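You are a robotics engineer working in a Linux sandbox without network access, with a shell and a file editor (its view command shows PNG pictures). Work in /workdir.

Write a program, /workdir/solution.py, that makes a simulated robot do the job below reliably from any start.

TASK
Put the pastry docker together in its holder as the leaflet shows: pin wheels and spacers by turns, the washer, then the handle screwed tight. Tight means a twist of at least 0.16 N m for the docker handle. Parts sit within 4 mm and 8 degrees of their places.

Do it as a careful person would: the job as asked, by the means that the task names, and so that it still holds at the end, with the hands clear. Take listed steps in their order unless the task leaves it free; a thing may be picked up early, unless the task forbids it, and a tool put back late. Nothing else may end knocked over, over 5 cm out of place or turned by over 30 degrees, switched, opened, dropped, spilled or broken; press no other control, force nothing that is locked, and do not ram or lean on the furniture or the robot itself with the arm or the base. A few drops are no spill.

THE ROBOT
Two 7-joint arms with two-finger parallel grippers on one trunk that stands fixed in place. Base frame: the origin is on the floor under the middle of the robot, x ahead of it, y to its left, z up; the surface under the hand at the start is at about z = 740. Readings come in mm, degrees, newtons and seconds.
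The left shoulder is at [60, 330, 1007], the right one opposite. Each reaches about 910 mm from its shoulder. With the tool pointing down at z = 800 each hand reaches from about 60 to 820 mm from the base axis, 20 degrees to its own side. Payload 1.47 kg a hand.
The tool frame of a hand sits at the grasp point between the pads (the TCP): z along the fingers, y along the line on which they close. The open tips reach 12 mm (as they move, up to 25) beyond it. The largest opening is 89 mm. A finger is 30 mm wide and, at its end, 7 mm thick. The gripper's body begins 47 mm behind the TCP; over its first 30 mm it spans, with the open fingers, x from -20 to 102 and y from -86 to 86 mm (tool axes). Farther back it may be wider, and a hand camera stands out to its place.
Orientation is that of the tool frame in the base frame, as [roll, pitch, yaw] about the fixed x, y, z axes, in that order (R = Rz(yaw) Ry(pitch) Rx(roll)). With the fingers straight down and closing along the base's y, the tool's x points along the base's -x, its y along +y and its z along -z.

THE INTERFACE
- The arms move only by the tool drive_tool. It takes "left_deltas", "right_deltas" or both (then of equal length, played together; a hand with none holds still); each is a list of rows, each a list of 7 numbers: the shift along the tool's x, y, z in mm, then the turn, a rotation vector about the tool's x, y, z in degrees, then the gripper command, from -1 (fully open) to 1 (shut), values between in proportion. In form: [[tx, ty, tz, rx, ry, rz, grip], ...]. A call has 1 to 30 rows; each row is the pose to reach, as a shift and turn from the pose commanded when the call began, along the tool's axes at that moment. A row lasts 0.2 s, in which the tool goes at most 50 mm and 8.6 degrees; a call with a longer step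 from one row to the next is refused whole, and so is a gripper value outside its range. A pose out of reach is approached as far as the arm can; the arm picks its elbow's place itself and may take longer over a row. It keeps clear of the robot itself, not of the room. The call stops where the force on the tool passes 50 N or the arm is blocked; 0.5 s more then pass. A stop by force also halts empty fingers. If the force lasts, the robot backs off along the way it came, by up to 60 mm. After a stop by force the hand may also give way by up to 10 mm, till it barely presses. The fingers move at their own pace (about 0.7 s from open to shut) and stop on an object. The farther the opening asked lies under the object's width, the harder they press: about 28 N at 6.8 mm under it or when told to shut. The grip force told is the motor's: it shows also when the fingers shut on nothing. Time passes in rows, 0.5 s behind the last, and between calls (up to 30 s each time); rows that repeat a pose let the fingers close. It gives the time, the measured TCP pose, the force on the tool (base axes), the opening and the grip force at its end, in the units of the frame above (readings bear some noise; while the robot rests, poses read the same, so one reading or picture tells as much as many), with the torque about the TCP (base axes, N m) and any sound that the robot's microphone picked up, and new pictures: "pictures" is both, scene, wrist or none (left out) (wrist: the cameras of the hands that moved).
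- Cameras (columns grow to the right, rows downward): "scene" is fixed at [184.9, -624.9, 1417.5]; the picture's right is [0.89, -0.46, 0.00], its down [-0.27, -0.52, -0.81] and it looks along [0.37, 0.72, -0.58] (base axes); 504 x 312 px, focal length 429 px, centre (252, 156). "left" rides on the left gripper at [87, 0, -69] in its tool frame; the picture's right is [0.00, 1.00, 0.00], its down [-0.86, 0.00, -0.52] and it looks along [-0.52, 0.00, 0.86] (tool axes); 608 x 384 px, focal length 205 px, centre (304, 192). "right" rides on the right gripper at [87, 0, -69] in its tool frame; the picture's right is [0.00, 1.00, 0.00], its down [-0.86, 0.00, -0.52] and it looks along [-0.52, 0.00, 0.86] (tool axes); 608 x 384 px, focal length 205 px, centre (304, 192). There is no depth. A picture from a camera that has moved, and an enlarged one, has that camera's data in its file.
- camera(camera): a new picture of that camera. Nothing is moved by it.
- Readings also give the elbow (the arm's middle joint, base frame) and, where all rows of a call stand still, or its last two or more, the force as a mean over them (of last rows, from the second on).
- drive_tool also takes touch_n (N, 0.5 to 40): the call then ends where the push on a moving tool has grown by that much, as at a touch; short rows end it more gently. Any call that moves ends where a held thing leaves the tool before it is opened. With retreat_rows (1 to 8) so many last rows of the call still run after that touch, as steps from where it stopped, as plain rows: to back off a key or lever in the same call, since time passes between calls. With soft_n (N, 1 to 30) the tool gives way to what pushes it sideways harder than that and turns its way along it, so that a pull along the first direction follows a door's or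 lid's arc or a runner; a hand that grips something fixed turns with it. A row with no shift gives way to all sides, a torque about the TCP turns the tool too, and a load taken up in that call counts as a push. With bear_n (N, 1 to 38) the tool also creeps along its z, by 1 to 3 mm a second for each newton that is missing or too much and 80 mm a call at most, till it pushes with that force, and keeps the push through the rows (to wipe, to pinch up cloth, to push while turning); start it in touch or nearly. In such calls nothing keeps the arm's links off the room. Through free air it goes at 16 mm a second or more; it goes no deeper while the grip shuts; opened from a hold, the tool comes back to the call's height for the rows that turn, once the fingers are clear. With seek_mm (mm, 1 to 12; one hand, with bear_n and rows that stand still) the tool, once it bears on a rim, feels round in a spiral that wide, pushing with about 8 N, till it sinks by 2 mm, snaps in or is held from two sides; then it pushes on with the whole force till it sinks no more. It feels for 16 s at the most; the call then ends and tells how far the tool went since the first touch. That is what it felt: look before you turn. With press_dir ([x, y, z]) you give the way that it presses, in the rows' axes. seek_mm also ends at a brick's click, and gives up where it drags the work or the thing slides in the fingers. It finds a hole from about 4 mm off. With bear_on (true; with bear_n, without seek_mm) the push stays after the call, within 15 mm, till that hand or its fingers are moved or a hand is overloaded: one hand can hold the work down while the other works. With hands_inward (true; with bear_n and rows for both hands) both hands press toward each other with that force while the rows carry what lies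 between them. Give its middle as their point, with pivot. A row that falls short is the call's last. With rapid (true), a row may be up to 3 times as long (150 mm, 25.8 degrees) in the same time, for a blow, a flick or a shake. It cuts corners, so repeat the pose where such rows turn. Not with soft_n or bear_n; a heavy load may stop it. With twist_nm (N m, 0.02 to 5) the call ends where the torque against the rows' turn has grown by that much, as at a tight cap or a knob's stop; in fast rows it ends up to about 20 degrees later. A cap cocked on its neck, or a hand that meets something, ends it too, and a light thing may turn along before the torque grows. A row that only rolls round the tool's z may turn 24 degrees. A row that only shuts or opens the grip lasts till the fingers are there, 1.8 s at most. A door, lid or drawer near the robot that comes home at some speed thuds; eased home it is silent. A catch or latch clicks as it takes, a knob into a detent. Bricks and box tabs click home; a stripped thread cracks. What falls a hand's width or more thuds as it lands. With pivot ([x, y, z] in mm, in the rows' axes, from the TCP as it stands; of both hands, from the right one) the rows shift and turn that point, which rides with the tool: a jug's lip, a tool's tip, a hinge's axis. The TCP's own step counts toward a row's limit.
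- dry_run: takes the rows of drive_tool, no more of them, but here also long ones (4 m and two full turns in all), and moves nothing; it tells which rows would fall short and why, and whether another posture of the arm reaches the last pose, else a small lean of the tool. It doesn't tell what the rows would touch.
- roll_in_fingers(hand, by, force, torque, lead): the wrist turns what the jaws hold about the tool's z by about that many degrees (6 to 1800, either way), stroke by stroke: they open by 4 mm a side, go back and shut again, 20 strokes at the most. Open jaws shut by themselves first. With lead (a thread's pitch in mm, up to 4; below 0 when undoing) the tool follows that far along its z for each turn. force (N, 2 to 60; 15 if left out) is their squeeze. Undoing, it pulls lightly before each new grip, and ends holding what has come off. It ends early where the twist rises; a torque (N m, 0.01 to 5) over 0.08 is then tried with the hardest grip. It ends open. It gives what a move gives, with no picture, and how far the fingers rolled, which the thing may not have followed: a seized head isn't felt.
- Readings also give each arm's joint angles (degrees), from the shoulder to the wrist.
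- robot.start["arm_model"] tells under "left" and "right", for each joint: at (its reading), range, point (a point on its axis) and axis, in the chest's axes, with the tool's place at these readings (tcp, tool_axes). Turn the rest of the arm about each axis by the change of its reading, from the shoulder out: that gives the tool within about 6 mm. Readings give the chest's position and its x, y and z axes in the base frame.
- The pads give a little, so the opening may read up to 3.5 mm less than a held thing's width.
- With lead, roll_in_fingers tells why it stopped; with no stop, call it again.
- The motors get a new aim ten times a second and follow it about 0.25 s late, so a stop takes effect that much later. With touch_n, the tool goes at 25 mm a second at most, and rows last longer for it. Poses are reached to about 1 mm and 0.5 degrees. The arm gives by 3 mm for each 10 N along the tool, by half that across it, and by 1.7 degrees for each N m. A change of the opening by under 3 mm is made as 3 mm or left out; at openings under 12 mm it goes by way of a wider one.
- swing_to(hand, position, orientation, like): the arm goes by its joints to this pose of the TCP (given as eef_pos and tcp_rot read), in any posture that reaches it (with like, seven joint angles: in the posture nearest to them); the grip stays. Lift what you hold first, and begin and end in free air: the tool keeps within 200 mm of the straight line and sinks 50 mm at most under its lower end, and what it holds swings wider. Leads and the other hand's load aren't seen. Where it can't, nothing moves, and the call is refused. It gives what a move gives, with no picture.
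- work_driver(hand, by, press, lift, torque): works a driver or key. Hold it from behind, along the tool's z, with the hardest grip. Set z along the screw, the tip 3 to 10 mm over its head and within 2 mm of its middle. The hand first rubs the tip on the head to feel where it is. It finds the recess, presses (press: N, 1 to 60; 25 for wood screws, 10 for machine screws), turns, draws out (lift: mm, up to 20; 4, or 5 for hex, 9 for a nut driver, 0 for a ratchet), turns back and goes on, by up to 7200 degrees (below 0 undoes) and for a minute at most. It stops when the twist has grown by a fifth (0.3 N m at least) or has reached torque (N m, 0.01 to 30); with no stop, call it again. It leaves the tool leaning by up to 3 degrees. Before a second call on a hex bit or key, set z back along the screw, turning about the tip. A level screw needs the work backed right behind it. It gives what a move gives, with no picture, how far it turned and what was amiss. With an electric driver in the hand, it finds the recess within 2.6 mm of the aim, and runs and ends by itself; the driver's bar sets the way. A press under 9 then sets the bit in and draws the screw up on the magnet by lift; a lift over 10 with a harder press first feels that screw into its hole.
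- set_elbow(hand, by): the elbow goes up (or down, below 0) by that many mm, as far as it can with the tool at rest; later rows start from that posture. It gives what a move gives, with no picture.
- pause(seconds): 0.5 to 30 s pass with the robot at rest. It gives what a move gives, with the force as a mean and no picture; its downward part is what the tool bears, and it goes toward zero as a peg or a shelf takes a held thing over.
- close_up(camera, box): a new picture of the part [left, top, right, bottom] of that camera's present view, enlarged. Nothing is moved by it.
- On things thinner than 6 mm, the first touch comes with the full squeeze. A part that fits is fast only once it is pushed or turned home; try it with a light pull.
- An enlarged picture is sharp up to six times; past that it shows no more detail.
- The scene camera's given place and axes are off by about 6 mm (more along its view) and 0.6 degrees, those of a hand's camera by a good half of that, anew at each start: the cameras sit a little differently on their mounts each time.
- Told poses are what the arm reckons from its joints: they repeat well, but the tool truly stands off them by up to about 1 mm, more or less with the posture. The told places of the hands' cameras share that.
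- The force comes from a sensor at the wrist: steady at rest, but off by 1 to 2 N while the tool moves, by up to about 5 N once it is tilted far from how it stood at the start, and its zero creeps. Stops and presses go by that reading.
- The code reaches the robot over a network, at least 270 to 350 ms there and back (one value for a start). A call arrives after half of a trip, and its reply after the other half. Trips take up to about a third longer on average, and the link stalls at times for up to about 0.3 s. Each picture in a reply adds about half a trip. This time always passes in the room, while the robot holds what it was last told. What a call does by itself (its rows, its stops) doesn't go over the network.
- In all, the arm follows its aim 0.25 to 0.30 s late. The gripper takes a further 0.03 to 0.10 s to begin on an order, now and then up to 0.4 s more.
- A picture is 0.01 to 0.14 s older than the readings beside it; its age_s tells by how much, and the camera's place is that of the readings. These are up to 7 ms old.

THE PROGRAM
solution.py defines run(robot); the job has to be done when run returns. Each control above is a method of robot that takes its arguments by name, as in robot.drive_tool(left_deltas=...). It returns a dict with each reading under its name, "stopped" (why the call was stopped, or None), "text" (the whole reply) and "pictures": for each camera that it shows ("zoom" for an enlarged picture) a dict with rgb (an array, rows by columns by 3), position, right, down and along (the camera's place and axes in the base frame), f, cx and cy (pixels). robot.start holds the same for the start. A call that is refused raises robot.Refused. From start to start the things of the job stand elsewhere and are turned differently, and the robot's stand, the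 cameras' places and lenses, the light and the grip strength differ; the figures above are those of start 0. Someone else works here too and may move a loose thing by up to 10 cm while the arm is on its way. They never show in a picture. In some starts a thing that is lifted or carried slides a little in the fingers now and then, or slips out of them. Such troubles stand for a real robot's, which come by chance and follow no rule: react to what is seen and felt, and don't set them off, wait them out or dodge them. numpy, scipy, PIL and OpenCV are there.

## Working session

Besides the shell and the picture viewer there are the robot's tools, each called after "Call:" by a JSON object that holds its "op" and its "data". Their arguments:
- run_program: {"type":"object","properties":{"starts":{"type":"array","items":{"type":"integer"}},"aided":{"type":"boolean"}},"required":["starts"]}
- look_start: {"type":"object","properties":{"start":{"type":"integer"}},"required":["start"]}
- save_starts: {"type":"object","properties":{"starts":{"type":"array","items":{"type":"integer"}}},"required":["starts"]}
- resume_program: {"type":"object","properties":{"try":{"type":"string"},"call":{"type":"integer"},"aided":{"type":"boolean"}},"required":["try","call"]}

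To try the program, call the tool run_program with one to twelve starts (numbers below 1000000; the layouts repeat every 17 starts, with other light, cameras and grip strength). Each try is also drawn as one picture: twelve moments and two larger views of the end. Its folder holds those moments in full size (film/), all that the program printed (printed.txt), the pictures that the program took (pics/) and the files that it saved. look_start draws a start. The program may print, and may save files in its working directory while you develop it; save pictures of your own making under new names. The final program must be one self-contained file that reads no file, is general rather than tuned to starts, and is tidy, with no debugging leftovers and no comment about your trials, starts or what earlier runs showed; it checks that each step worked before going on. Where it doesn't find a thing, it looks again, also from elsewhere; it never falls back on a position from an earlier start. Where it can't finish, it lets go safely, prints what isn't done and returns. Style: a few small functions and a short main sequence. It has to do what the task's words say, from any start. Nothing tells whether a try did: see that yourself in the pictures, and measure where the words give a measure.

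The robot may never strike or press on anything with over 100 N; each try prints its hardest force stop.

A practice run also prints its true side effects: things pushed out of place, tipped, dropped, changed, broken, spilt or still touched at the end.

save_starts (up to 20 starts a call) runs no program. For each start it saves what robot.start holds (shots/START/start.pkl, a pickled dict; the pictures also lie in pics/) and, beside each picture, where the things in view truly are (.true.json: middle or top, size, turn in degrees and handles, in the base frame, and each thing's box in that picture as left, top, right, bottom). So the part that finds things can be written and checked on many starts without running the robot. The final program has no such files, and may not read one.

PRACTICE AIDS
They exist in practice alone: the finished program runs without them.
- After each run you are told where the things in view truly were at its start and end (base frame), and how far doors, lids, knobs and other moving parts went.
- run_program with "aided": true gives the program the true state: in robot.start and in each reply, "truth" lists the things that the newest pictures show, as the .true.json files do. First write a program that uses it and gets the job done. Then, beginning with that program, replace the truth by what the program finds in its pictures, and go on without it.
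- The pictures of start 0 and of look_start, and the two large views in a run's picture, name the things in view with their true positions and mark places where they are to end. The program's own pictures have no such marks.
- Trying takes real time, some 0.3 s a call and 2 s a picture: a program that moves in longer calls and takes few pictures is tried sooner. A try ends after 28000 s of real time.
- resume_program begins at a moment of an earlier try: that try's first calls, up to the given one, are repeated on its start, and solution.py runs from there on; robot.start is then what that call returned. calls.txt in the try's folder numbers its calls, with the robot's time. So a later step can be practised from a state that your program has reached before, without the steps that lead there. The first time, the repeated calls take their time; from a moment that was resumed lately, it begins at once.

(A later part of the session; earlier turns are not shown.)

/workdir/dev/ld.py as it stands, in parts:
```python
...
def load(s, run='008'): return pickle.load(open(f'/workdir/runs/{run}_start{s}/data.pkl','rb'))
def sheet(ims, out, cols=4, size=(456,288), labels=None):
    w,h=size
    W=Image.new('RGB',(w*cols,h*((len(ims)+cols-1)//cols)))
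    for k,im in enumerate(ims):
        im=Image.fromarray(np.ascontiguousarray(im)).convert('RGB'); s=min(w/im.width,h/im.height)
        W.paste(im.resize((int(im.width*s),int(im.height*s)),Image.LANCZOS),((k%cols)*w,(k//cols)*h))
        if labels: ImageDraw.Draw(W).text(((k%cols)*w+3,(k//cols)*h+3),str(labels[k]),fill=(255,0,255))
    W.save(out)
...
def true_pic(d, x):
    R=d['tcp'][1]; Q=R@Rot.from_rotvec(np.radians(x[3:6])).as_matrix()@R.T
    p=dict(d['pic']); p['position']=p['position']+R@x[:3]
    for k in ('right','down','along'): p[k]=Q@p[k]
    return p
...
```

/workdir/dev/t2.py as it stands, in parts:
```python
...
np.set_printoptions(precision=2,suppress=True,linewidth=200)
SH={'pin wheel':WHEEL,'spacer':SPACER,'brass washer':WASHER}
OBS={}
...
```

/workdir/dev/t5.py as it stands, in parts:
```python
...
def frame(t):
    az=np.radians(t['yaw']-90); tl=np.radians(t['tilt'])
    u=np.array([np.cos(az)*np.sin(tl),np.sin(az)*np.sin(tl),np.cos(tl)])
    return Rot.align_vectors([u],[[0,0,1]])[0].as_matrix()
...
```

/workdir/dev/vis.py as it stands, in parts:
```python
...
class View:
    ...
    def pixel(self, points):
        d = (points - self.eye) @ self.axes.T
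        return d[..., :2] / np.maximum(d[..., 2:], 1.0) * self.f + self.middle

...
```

View /workdir/v/m.png

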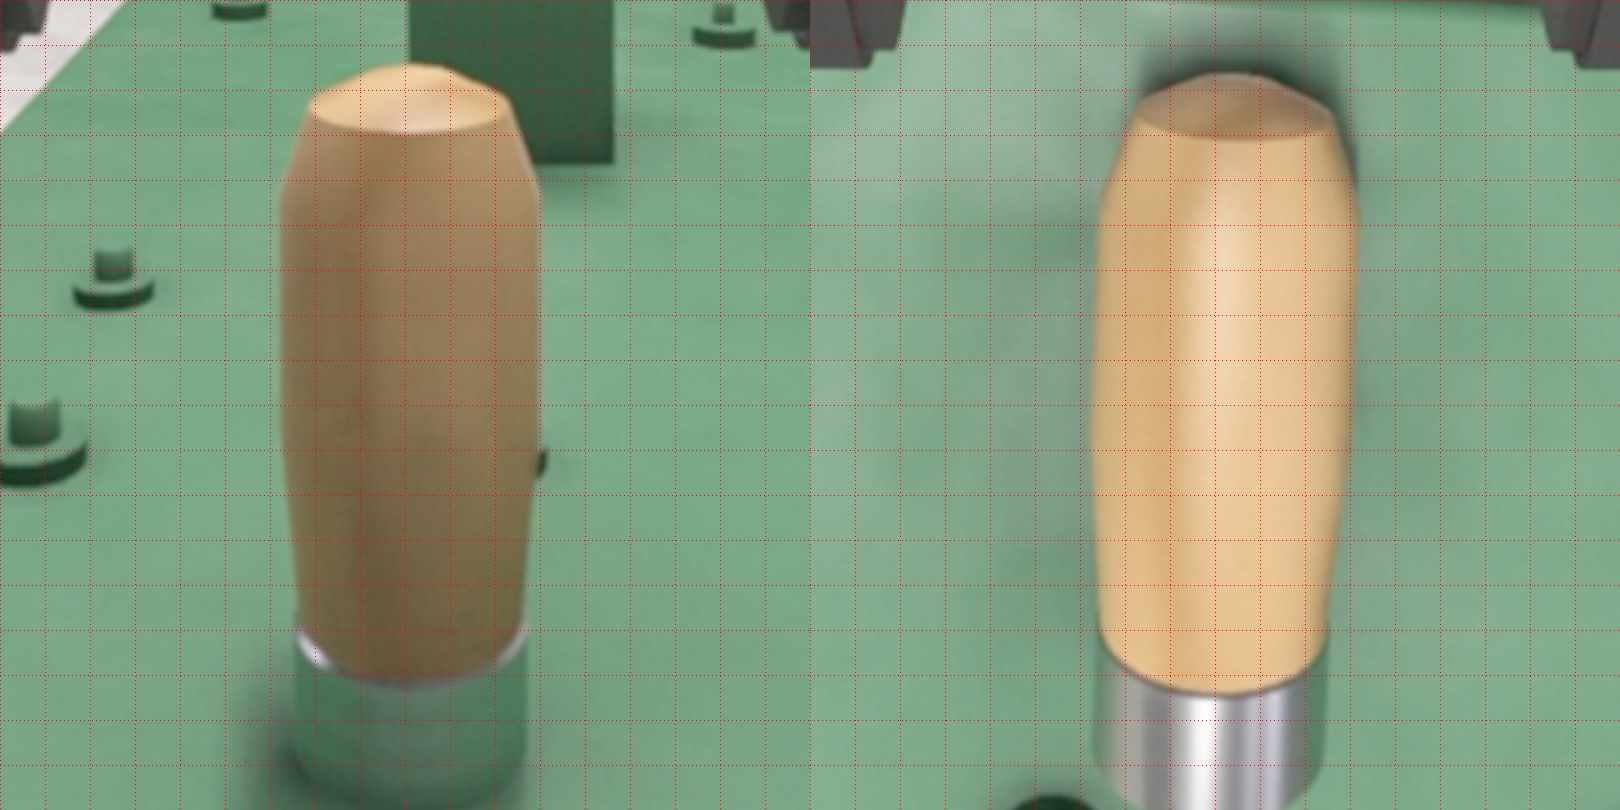

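```bash
cd /workdir && python3 - <<'EOF'
import sys; sys.path.insert(0,'dev')
from ld import *; from vis import *
np.set_printoptions(precision=2,suppress=True,linewidth=200)
SH=pickle.load(open('v/shift.pkl','rb'))
def ch(v,P):
    im=cv2.GaussianBlur(v.rgb.astype(np.float32),(0,0),.8); uv=np.float32(v.pixel(np.array(P,float).reshape(1,-1,3)))
    c=np.log(cv2.remap(im,uv,None,cv2.INTER_LINEAR)[0]+8); c=np.median(c,0)
    return np.array([c[0]-c[1],c[2]-c[1]])
a=np.linspace(0,6.28,12); ring=lambda P,r,dz: np.array(P)+np.c_[r*np.cos(a),r*np.sin(a),0*a+dz]
for s in [0,2,3,5,6,9,12,15]:
    D=load(s); d=D['right_survey']; v=View(d['pic'],d['tcp'][1]@SH[s,'right'])
    g=lambda n:[np.array(t['centre']) for t in d['truth'] if t['name']==n]
    w=g('brass washer')[0]; ax=w+[-65,110,0]; h=g('docker handle')[0]
    b=ch(v,ring(ax+[-50,-230,0],25,-9))
    V=lambda n:View(D[n]['pic'],D[n]['tcp'][1]@SH[s,D[n]['side']])
    print(s,'board',b,'| rel: table',ch(v,ring(ax+[-200,-200,0],30,-24))-b,'wood',ch(v,ring(h,6,8))-b,ch(V('handle_a'),ring(h,6,8))-b,'washer',ch(v,ring(w,10,1))-b,ch(V('washer_pre'),ring(w,10,1))-b,'spacer',ch(v,ring(ax+[-85,-110,0],9,5))-b, ch(V('spacer_pre'),ring(ax+[-85,-110,0],9,5))-b)
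EOF
```

```text
0 board [-0.36 -0.25] | rel: table [0.38 0.23] wood [ 0.58 -0.1 ] [ 0.62 -0.11] washer [ 0.57 -0.59] [ 0.59 -0.76] spacer [-0.03  0.68] [0.05 0.7 ]
2 board [-0.33 -0.22] | rel: table [0.36 0.22] wood [ 0.57 -0.14] [ 0.62 -0.17] washer [ 0.55 -0.63] [ 0.61 -0.78] spacer [-0.03  0.63] [0.02 0.71]
3 board [-0.35 -0.31] | rel: table [0.39 0.24] wood [ 0.59 -0.11] [ 0.62 -0.1 ] washer [ 0.57 -0.63] [ 0.6  -0.75] spacer [-0.01  0.69] [0.06 0.72]
5 board [-0.37 -0.29] | rel: table [0.38 0.24] wood [ 0.59 -0.1 ] [ 0.61 -0.1 ] washer [ 0.57 -0.61] [ 0.6  -0.73] spacer [-0.02  0.67] [0.03 0.71]
6 board [-0.37 -0.28] | rel: table [0.38 0.23] wood [ 0.64 -0.21] [ 0.66 -0.18] washer [ 0.55 -0.6 ] [ 0.59 -0.74] spacer [-0.02  0.66] [0.04 0.72]
9 board [-0.36 -0.25] | rel: table [0.38 0.23] wood [ 0.6  -0.13] [ 0.63 -0.12] washer [ 0.57 -0.56] [ 0.62 -0.75] spacer [-0.01  0.67] [0.01 0.73]
12 board [-0.3  -0.32] | rel: table [0.35 0.23] wood [ 0.58 -0.16] [ 0.59 -0.13] washer [ 0.52 -0.62] [ 0.57 -0.8 ] spacer [-0.05  0.68] [-0.    0.72]
15 board [-0.34 -0.28] | rel: table [0.37 0.22] wood [ 0.59 -0.14] [ 0.62 -0.16] washer [ 0.57 -0.62] [ 0.61 -0.77] spacer [-0.06  0.68] [0.03 0.71]
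```

```bash
cd /workdir && cat > dev/p1_vision.py <<'EOF'
"""Puts the pastry docker together: pin wheels and spacers by turns, the washer, then the handle.

Things are found by colour and pattern in the hand cameras and then located by fitting their
outlines to close-ups. Lengths are in mm and angles in degrees, in the base frame unless noted.
"""
from collections import namedtuple

import cv2
import numpy as np
from scipy.signal import fftconvolve
from scipy.spatial import cKDTree
from scipy.spatial.transform import Rotation

# A turned part: its outer profile and visible rims as (radius, height), and the least match that counts.
Shape = namedtuple("Shape", "name radius length profile rims bore pins least")
Thing = namedtuple("Thing", "shape centre turn match")

WHEEL = Shape("pin wheel", 28.5, 10, [(20, -5), (21, -4), (21, 4), (20, 5)],
              [(21, -4), (21, 4), (17.5, 5), (11, 5), (6.5, 5), (5.5, 4)], 5.5, 18, 0.2)
SPACER = Shape("spacer", 12, 10, [(11.3, -5), (11.9, -4.4), (11.9, 4.4), (11.3, 5)],
               [(r, s * h) for r, h in ((11.9, 4.4), (11.3, 5), (6.5, 5), (5.5, 4)) for s in (-1, 1)], 5.5, 0, 0.4)
WASHER = Shape("washer", 15, 2, [(14.6, -1), (15, -0.6), (15, 0.6), (14.6, 1)],
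               [(15, -0.6), (15, 0.6), (14.6, 1), (5.9, 1), (5.5, 0.6), (5.5, -0.6)], 5.5, 0, 0.35)
HANDLE = Shape("handle", 14.5, 73,
               [(12.8, -36.5), (12.8, -24), (12.3, -23.5), (14.4, -2), (14.4, 23.5), (11, 33), (4, 36.5)],
               [(12.8, -36.5), (12.3, -23.5), (14.4, 23.5), (11, 33)], 0, 0, 0.28)
AXLE = Shape("axle", 5, 105,
             [(13, -113), (13, -105), (5, -104.9), (5, -13.5), (3.8, -12), (3.8, -1), (3, 0)],
             [(13, -105), (5, -104.9), (5, -13.5), (3, 0)], 0, 0, 0.25)

# Colours as (log red / green, log blue / green), relative to the board's.
COLOURS = {"board": (0, 0), "grey": (0.37, 0.24), "handle": (0.6, -0.12), "washer": (0.58, -0.65), "spacer": (0, 0.68)}
BOARD_GREEN = np.array([-0.35, -0.27])
TABLE_TOP = 740.0
BOARD_TOP = TABLE_TOP + 15
UP = np.array([0.0, 0.0, 1.0])


# ---------------------------------------------------------------- geometry

def unit(v):
    return v / np.maximum(np.linalg.norm(v, axis=-1, keepdims=True), 1e-9)


def polar(radius, angle, height=0.0):
    angle = np.radians(angle)
    return np.stack(np.broadcast_arrays(radius * np.cos(angle), radius * np.sin(angle), height), -1)


def azimuth(v):
    return np.degrees(np.arctan2(v[1], v[0]))


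def wrap(angle):
    return (angle + 180) % 360 - 180


def between(a, b):
    return np.degrees(np.arccos(np.clip(unit(a) @ unit(b), -1, 1)))


def turned(axis, angle):
    return Rotation.from_euler(axis, angle, degrees=True).as_matrix()


def aligning(source, target):
    """The smallest rotation that takes one direction to another."""
    return Rotation.align_vectors([target], [source])[0].as_matrix()


def strokes_along(points, step):
    """A polyline cut into short strokes."""
    pieces = []
    for a, b in zip(points[:-1], points[1:]):
        marks = np.linspace(a, b, max(1, round(np.linalg.norm(np.subtract(b, a)) / step)) + 1)
        pieces.append(np.stack([marks[:-1], marks[1:]], 1))
    return np.concatenate(pieces)


def outline(shape, eye):
    """The edges of a shape that show from an eye, as strokes, both in the shape's own frame."""
    strokes = []
    for radius, height in shape.rims:
        rim = polar(radius, np.linspace(0, 360, max(20, int(2.5 * radius))), height)
        strokes.append(np.stack([rim[:-1], rim[1:]], 1))
    for (r0, h0), (r1, h1) in zip(shape.profile[:-1], shape.profile[1:]):
        graze = (r0 + (eye[2] - h0) * (r1 - r0) / (h1 - h0)) / max(np.hypot(*eye[:2]), 1e-6)
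        if abs(graze) < 1 and h1 - h0 > 0.9:
            for angle in azimuth(eye) + np.degrees(np.arccos(graze)) * np.array([-1, 1]):
                strokes.append(strokes_along([polar(r0, angle, h0), polar(r1, angle, h1)], 1.8))
    for pin in polar(1.0, np.linspace(0, 360, shape.pins, endpoint=False)):
        wide = unit(np.cross(pin, eye))
        corners = [22 * pin - 2.7 * wide, 28.8 * pin - 1.3 * wide, 28.8 * pin + 1.3 * wide, 22 * pin + 2.7 * wide]
        strokes.append(strokes_along(corners, 3))
    strokes = np.concatenate(strokes)
    middles = strokes.mean(1)
    sight = middles + np.geomspace(0.5, 80, 24)[:, None, None] * unit(eye - middles)
    off_axis = np.hypot(sight[..., 0], sight[..., 1])
    radii, heights = np.transpose(shape.profile)
    solid = (off_axis < np.interp(sight[..., 2], heights, radii, 0, 0) - 0.15) & (off_axis >= 1.03 * shape.bore)
    return strokes[~solid.any(0)]


def finger_outline(gap):
    """The edges of both fingers as the hand's camera sees them, in the tool frame."""
    lines = [([(12, 0, 10.4), (-12, 0, 10.4)], 1.5), ([(-13.8, 0, 8.5), (-13.8, 0, -24)], 1.5),
             ([(15, 3, 10.9), (15, 7.4, 10.9)], 0.5), ([(15, 7.75, 10.2), (15, 8.05, -4.5)], 1.5),
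             ([(15, 9, -7), (15, 9.4, -20)], 1.5)]
    finger = np.concatenate([strokes_along(*line) for line in lines]) + [0, gap / 2, 0]
    return np.concatenate([finger, finger * [1, -1, 1]])


def surface(thing):
    """Points on a thing's outer wall."""
    shape = thing.shape
    heights = np.linspace(-shape.length / 2, shape.length / 2, max(2, shape.length // 5))
    radii = np.interp(heights, *np.transpose(shape.profile)[::-1]) + (7.5 if shape.pins else 0)
    return polar(radii[:, None], np.arange(0, 360, 15), heights[:, None]).reshape(-1, 3) @ thing.turn.T + thing.centre


# ---------------------------------------------------------------- pictures

class View:
    """A picture together with its camera."""

    def __init__(self, picture, shift=0.0, green=BOARD_GREEN):
        self.light = np.log(picture["rgb"].astype(np.float32) + 10)
        self.eye = np.asarray(picture["position"], float) + shift
        self.axes = np.array([picture["right"], picture["down"], picture["along"]], float)
        self.focal = picture["f"]
        self.middle = np.array([picture["cx"], picture["cy"]]) - 0.5
        self.green = green
        self.blurred = {}

    def pixel(self, points):
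        local = (points - self.eye) @ self.axes.T
        return local[..., :2] / np.maximum(local[..., 2:], 1.0) * self.focal + self.middle

    def scale(self, point):
        """Pixels per mm at a point."""
        return self.focal / max((point - self.eye) @ self.axes[2], 1.0)

    def at_height(self, point, height):
        """Where the line of sight through a point crosses a level."""
        return self.eye + (point - self.eye) * (height - self.eye[2]) / (point[..., 2:] - self.eye[2])

    def sample(self, layer, points):
        return cv2.remap(layer, np.float32(self.pixel(points)), None, cv2.INTER_LINEAR)

    def hue(self):
        light = cv2.GaussianBlur(self.light, (0, 0), 0.8)
        return light[..., ::2] - light[..., 1:2]

    def colour(self, name):
        """1 where the picture is nearest to the named colour, else 0."""
        hue = self.hue() - np.float32(self.green)
        distances = [np.sum((hue - np.float32(colour)) ** 2, 2) for colour in COLOURS.values()]
        return np.float32(np.argmin(distances, 0) == list(COLOURS).index(name))

    def ridges(self):
        """Edges thinned to lines: their strength, and their direction as a doubled angle."""
        light = cv2.GaussianBlur(np.log(np.exp(self.light) + 10), (0, 0), 1.3)
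        slope = cv2.Sobel(light, -1, 1, 0, scale=0.125) + 1j * cv2.Sobel(light, -1, 0, 1, scale=0.125)
        doubled = (slope ** 2).sum(2)
        steep, across = np.float32(np.sqrt(np.abs(doubled))), np.exp(0.5j * np.angle(doubled))
        rows, columns = np.indices(steep.shape)
        sides = [cv2.remap(steep, np.float32(columns + s * across.real), np.float32(rows + s * across.imag),
                           cv2.INTER_LINEAR) for s in (-1, 1)]
        noise = 0.012 + 2 * np.median(steep)
        lines = -across ** 2 * (steep >= np.maximum(*sides)) * steep ** 2 / (steep ** 2 + noise ** 2)
        return np.float32(np.dstack([lines.real, lines.imag]))

    def edges(self, blur):
        """The edge lines, widened to about that many pixels."""
        blur = 2 ** (round(2 * np.log2(max(blur, 1.0))) / 2)
        if not self.blurred:
            self.blurred[0] = self.ridges()
        if blur not in self.blurred:
            wide = cv2.GaussianBlur(self.blurred[0], (0, 0), blur) * np.float32(2.5 * blur)
            self.blurred[blur] = wide / np.maximum(np.linalg.norm(wide, axis=2, keepdims=True), 1)
        return self.blurred[blur]

    def match(self, strokes, blur):
        """For each set of strokes, the share that lies along edges of the picture."""
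        ends = np.float32(self.pixel(strokes))
        dx, dy = np.moveaxis(ends[:, :, 1] - ends[:, :, 0], -1, 0)
        seen = cv2.remap(self.edges(blur), (ends[:, :, 0] + ends[:, :, 1]) / 2, None, cv2.INTER_LINEAR)
        return np.mean((seen[..., 0] * (dx * dx - dy * dy) + seen[..., 1] * 2 * dx * dy) / (dx * dx + dy * dy + 1e-9), 1)


def fit(model, views, centre, turn, spread, lean):
    """Searches round a pose for the one whose strokes best match the views: (centre, turn, match).

    The rows of spread are the shifts to expect; lean holds the turns to expect about the model's axes.
    """
    random = np.random.default_rng(0)
    scatter = np.diag(np.r_[0, 0, 0, np.radians(lean) ** 2])
    scatter[:3, :3] = np.transpose(spread) @ spread
    weights = np.log(26 / np.arange(1, 26)) / np.log(26 / np.arange(1, 26)).sum()
    for step in range(15):
        tries = random.multivariate_normal(np.zeros(6), scatter, 2500 if step < 2 else 350, check_valid="ignore")
        tries[0] = 0
        turns = turn @ Rotation.from_rotvec(tries[:, 3:]).as_matrix()
        matches = 0
        for view in views:
            strokes = model(turn.T @ (view.eye - centre)).reshape(-1, 3) @ turns.transpose(0, 2, 1)
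            strokes = (strokes + (centre + tries[:, :3])[:, None]).reshape(len(tries), -1, 2, 3)
            matches = matches + view.match(strokes, view.scale(centre) * max(1.3 * 0.8 ** step, 0.25)) / len(views)
        best = tries[np.argsort(-matches)[:25]]
        move = best[0] if step < 2 else weights @ best
        scatter = 0.25 * scatter + 0.75 * (best - move).T @ ((best - move) * weights[:, None])
        centre, turn = centre + move[:3], turn @ Rotation.from_rotvec(move[3:]).as_matrix()
    return centre, turn, float(matches.max())


def refit(view, thing, shift, lean):
    """A thing's pose as a view shows it, from a guess that is good to about that shift and lean."""
    shape = thing.shape
    sight = aligning(UP, unit(thing.centre - view.eye)).T
    spread = sight * [[shift], [shift], [1.7 * shift]]
    pose = fit(lambda eye: outline(shape, eye), [view], thing.centre, thing.turn, spread, [lean, lean, 8 * bool(shape.pins)])
    return Thing(shape, *pose)


def believable(thing):
    return thing.match > thing.shape.least


def level_grid(centre, reach, height):
    """Points 1 mm apart on a level square."""
    steps = np.arange(-reach, reach + 1.0)
    return np.dstack(np.broadcast_arrays(centre[0] + steps[:, None], centre[1] + steps, height))


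def board_corners(views):
    """The corners of the green board's top, or None if the views don't show it."""
    grid = level_grid([600, 0], 600, BOARD_TOP)
    green = np.uint8(np.max([view.sample(view.colour("board"), grid) for view in views], 0) > 0.5)
    count, labels, stats, _ = cv2.connectedComponentsWithStats(cv2.morphologyEx(green, cv2.MORPH_OPEN, np.ones((9, 9))))
    if count < 2 or stats[1:, cv2.CC_STAT_AREA].max() < 30000:
        return None
    points = grid[labels == 1 + np.argmax(stats[1:, cv2.CC_STAT_AREA])][:, :2]
    return cv2.boxPoints(cv2.minAreaRect(np.float32(points)))


def inside(corners, point):
    """How far a point lies within the board's outline; negative outside."""
    return cv2.pointPolygonTest(corners, (float(point[0]), float(point[1])), True)


def likeness(view, shape, grid):
    """How much each place of a level grid looks like the middle of such a part; over 1 is a likely one."""
    if not shape.pins:
        return cv2.GaussianBlur(view.sample(view.colour(shape.name), grid), (0, 0), 0.7 * shape.radius) / 0.2
    around = level_grid([0, 0], 30, 0)[..., :2] @ [1, 1j]
    band = np.exp(-0.5 * ((np.abs(around) - 25) / 2.5) ** 2)
    light = view.sample(view.light[..., 0], grid)
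    pins = np.abs(fftconvolve(light, band * np.exp(1j * shape.pins * np.angle(around)) / band.sum(), "same"))
    fine = (light - cv2.GaussianBlur(light, (0, 0), 3)) ** 2
    contrast = np.sqrt(np.abs(fftconvolve(fine, band / band.sum(), "same")))
    return cv2.GaussianBlur(pins / (contrast + 0.02), (0, 0), 2) / 0.2


def sightings(view, shape, centre, reach):
    """The places near the centre where the view seems to show such a part, with their likeness."""
    grid = level_grid(centre, reach, BOARD_TOP + 11)
    like = np.float32(likeness(view, shape, grid))
    size = 2 * int(0.8 * shape.radius) + 1
    peaks = (like >= cv2.dilate(like, np.ones((size, size)))) & (like > 1)
    found = []
    for value, point in sorted(zip(like[peaks], grid[peaks]), key=lambda peak: -peak[0]):
        if all(np.linalg.norm(point - other) > 1.5 * shape.radius for other in found):
            found.append(point)
    return found


def guesses(view, shape, point):
    """The ways in which a part seen near that point may be lying, the likeliest first."""
    if shape is not HANDLE:
        on_edge = [aligning(UP, polar(1, angle)) for angle in range(0, 180, 30)] if shape is SPACER else []
        return [Thing(shape, point, turn, 0) for turn in [np.eye(3)] + on_edge]
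    grid = level_grid(point, 55, BOARD_TOP + shape.radius)
    wood = grid[view.sample(view.colour("handle"), grid) > 0.5]
    if len(wood) < 200:
        return []
    middle, along = wood.mean(0), np.linalg.eigh(np.cov(wood.T))[1][:, -1]
    lying = [Thing(shape, middle - 6 * tail, aligning(UP, tail), 0) for tail in (along, -along)]
    return lying + [Thing(shape, view.at_height(middle, BOARD_TOP + 46) - 9.5 * UP, np.eye(3), 0)]


def recognise(view, shape, point):
    """The part that a close-up shows near that point, or None."""
    fits = []
    for guess in guesses(view, shape, point):
        fits.append(refit(view, guess, 4, 10))
        if shape is not HANDLE and fits[-1].match > 1.5 * shape.least:
            break
    fits = [thing for thing in fits if believable(thing) and TABLE_TOP - 12 < surface(thing)[:, 2].min() < BOARD_TOP + 25]
    return max(fits, key=lambda thing: thing.match, default=None)


def bumps(view, centre, reach):
    """Points of the pegs and stands on the board, which show as sharp edges within its green."""
    grid = level_grid(centre, reach, BOARD_TOP + 5)
    green = cv2.morphologyEx(view.sample(view.colour("board"), grid), cv2.MORPH_CLOSE, np.ones((7, 7)))
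    sharp = view.sample(np.linalg.norm(view.edges(1), axis=2), grid)
    return grid[(cv2.erode(green, np.ones((7, 7))) > 0.5) & (sharp > 0.5)]
EOF
cat > dev/dbg.py <<'EOF'
def draw(view, thing, col=(255,0,0), im=None):
    im = np.uint8(np.clip(np.exp(view.light)-10+.5,0,255)) if im is None else im
    st = outline(thing.shape, thing.turn.T @ (view.eye - thing.centre)) @ thing.turn.T + thing.centre
    for a, b in np.clip(view.pixel(st),-2000,2000)*16:
        cv2.line(im, tuple(int(x) for x in a), tuple(int(x) for x in a+(b-a)*.6), col, 1, cv2.LINE_AA, 4)
    return im
EOF
cat > dev/t6.py <<'EOF'
import sys,time; sys.path.insert(0,'dev')
from ld import *; from p1_vision import *
exec(open('dev/dbg.py').read())
np.set_printoptions(precision=1,suppress=True,linewidth=220)
SH=pickle.load(open('v/shift.pkl','rb'))
ims=[]
for s in [0,2,3,5,6,9,12,15]:
    D=load(s); V=lambda n:View(D[n]['pic'],D[n]['tcp'][1]@SH[s,D[n]['side']])
    st=pickle.load(open(f'shots/{s}/start.pkl','rb'))
    tr=D['right_survey']['truth']; g=lambda n:[np.array(t['centre']) for t in tr if t['name']==n]
    ax=g('brass washer')[0]+[-65,110,0]
    c0=board_corners([View(p) for p in st['pictures'].values()]); 
    print('==',s,'board',c0.mean(0)-ax[:2],[board_corners([V(n)]).mean(0)-ax[:2] for n in ('left_survey','right_survey')])
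    for sh,n,name in ((WHEEL,'left_survey','pin wheel'),(WHEEL,'right_survey','pin wheel'),(SPACER,'right_survey','spacer'),(WASHER,'right_survey','brass washer'),(HANDLE,'right_survey','docker handle')):
        v=V(n); t=time.time(); grid=level_grid(ax,400,766.); like=likeness(v,sh,grid); P=sightings(v,sh,ax,400)
        T=[np.array(t['centre']) for t in D[n]['truth'] if t['name']==name]
        val=lambda p: float(like[int(round(p[0]-ax[0]+400)),int(round(p[1]-ax[1]+400))])
        dist=lambda p: min(np.linalg.norm((p-t)[:2]) for t in T)
        print('  ',sh.name,n[0],len(T),'true',[(round(val(p),1),int(dist(p))) for p in P if dist(p)<20],'false',len([p for p in P if dist(p)>=20]),[(round(val(p),1),int(inside(c0,p))) for p in P if dist(p)>=20 and inside(c0,p)>-60][:8])
    v=V('right_survey'); im=D['right_survey']['pic']['rgb'].copy()
    for u in v.pixel(bumps(v,ax,400)): im[int(u[1]+.5)%384,int(u[0]+.5)%608]=(255,0,0)
    ims.append(im[40:330,150:460])
sheet(ims,'v/m.png',4,(465,435))
EOF
time python3 dev/t6.py
```

```text
== 0 board [-11.8   4.3] [array([2.5, 4.5]), array([-2. , -1.5])]
   pin wheel l 5 true [(1.6, 2), (1.6, 2), (1.5, 1), (1.5, 2), (1.5, 2)] false 25 []
   pin wheel r 5 true [] false 26 []
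   spacer r 4 true [(3.7, 2), (3.6, 2), (3.4, 2), (3.3, 2)] false 0 []
   washer r 1 true [(2.7, 3)] false 0 []
   handle r 1 true [(4.2, 8)] false 2 [(2.6, 137)]
== 2 board [ 2.5 -4. ] [array([ 2. , -1.5]), array([ 1., -2.])]
   pin wheel l 5 true [(1.5, 2), (1.5, 2), (1.5, 2), (1.5, 1), (1.5, 1)] false 23 []
   pin wheel r 5 true [(1.4, 2), (1.4, 1), (1.3, 2), (1.1, 2)] false 22 [(1.0, 65)]
   spacer r 4 true [(3.6, 1), (3.5, 1), (3.4, 1), (3.2, 1)] false 1 []
   washer r 1 true [(2.8, 3)] false 0 []
   handle r 1 true [(4.3, 4)] false 4 [(2.7, 145)]
== 3 board [ 0.5 -2. ] [array([ 0.5, -1. ]), array([1. , 0.5])]
   pin wheel l 5 true [(1.6, 1), (1.6, 1), (1.5, 1), (1.5, 1), (1.5, 1)] false 28 [(1.0, 67)]
   pin wheel r 5 true [(1.4, 4), (1.3, 3), (1.3, 5), (1.1, 4)] false 22 [(1.0, 75)]
   spacer r 4 true [(3.4, 1), (3.2, 0), (3.2, 0), (2.6, 1)] false 1 []
   washer r 1 true [(3.2, 2)] false 0 []
   handle r 1 true [(4.2, 4)] false 3 [(4.1, -55), (2.6, 147)]
== 5 board [ 6.6 -3.4] [array([-1.3,  0.6]), array([ 1.8, -2. ])]
   pin wheel l 5 true [(1.6, 1), (1.6, 1), (1.6, 2), (1.5, 1), (1.5, 1)] false 26 []
   pin wheel r 5 true [(1.4, 2), (1.2, 3), (1.2, 2), (1.0, 2)] false 24 []
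   spacer r 4 true [(3.5, 1), (3.4, 1), (3.2, 1), (3.0, 1)] false 1 []
   washer r 1 true [(3.0, 3)] false 0 []
   handle r 1 true [(4.5, 6)] false 2 [(2.5, 142)]
== 6 board [1.2 6.8] [array([-0.5, -4.5]), array([ 2.5, -1. ])]
   pin wheel l 5 true [(1.6, 3), (1.5, 3), (1.5, 4), (1.5, 3), (1.5, 4)] false 23 []
   pin wheel r 5 true [(1.3, 4), (1.2, 3), (1.1, 5)] false 23 []
   spacer r 4 true [(3.6, 2), (3.4, 2), (3.3, 1), (3.0, 1)] false 0 []
   washer r 1 true [(2.8, 2)] false 0 []
   handle r 1 true [(4.4, 4)] false 3 [(2.5, 144)]
== 9 board [-3.3  3. ] [array([0.5, 5. ]), array([-2. , -2.9])]
   pin wheel l 5 true [(1.6, 1), (1.5, 1), (1.5, 1), (1.5, 0), (1.5, 1)] false 25 []
   pin wheel r 5 true [(1.1, 1), (1.1, 2)] false 23 []
   spacer r 4 true [(3.7, 2), (3.6, 2), (3.4, 2), (3.3, 2)] false 1 []
   washer r 1 true [(2.6, 5)] false 0 []
   handle r 1 true [(4.4, 8)] false 2 [(2.6, 144)]
== 12 board [-3.5  0.5] [array([-0.5,  3.5]), array([0. , 4.5])]
   pin wheel l 5 true [(1.5, 1), (1.5, 1), (1.5, 1), (1.4, 0), (1.4, 0)] false 28 []
   pin wheel r 5 true [] false 27 []
   spacer r 4 true [(3.5, 2), (3.3, 2), (3.2, 2), (2.3, 2)] false 0 []
   washer r 1 true [(3.1, 0)] false 0 []
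   handle r 1 true [(4.3, 15)] false 3 [(2.8, 147)]
== 15 board [-1.5 -1. ] [array([-0.4,  3.1]), array([-2.6, -0.7])]
   pin wheel l 5 true [(1.6, 0), (1.6, 0), (1.5, 1), (1.5, 1), (1.5, 1)] false 27 []
   pin wheel r 5 true [(1.3, 2), (1.2, 4), (1.1, 2)] false 19 []
   spacer r 4 true [(3.5, 3), (3.5, 3), (3.3, 3), (3.1, 3)] false 0 []
   washer r 1 true [(2.7, 3)] false 0 []
   handle r 1 true [(4.5, 10)] false 3 [(2.6, 144)]
real	0m14.739s
user	0m13.633s
sys	0m1.262s
```

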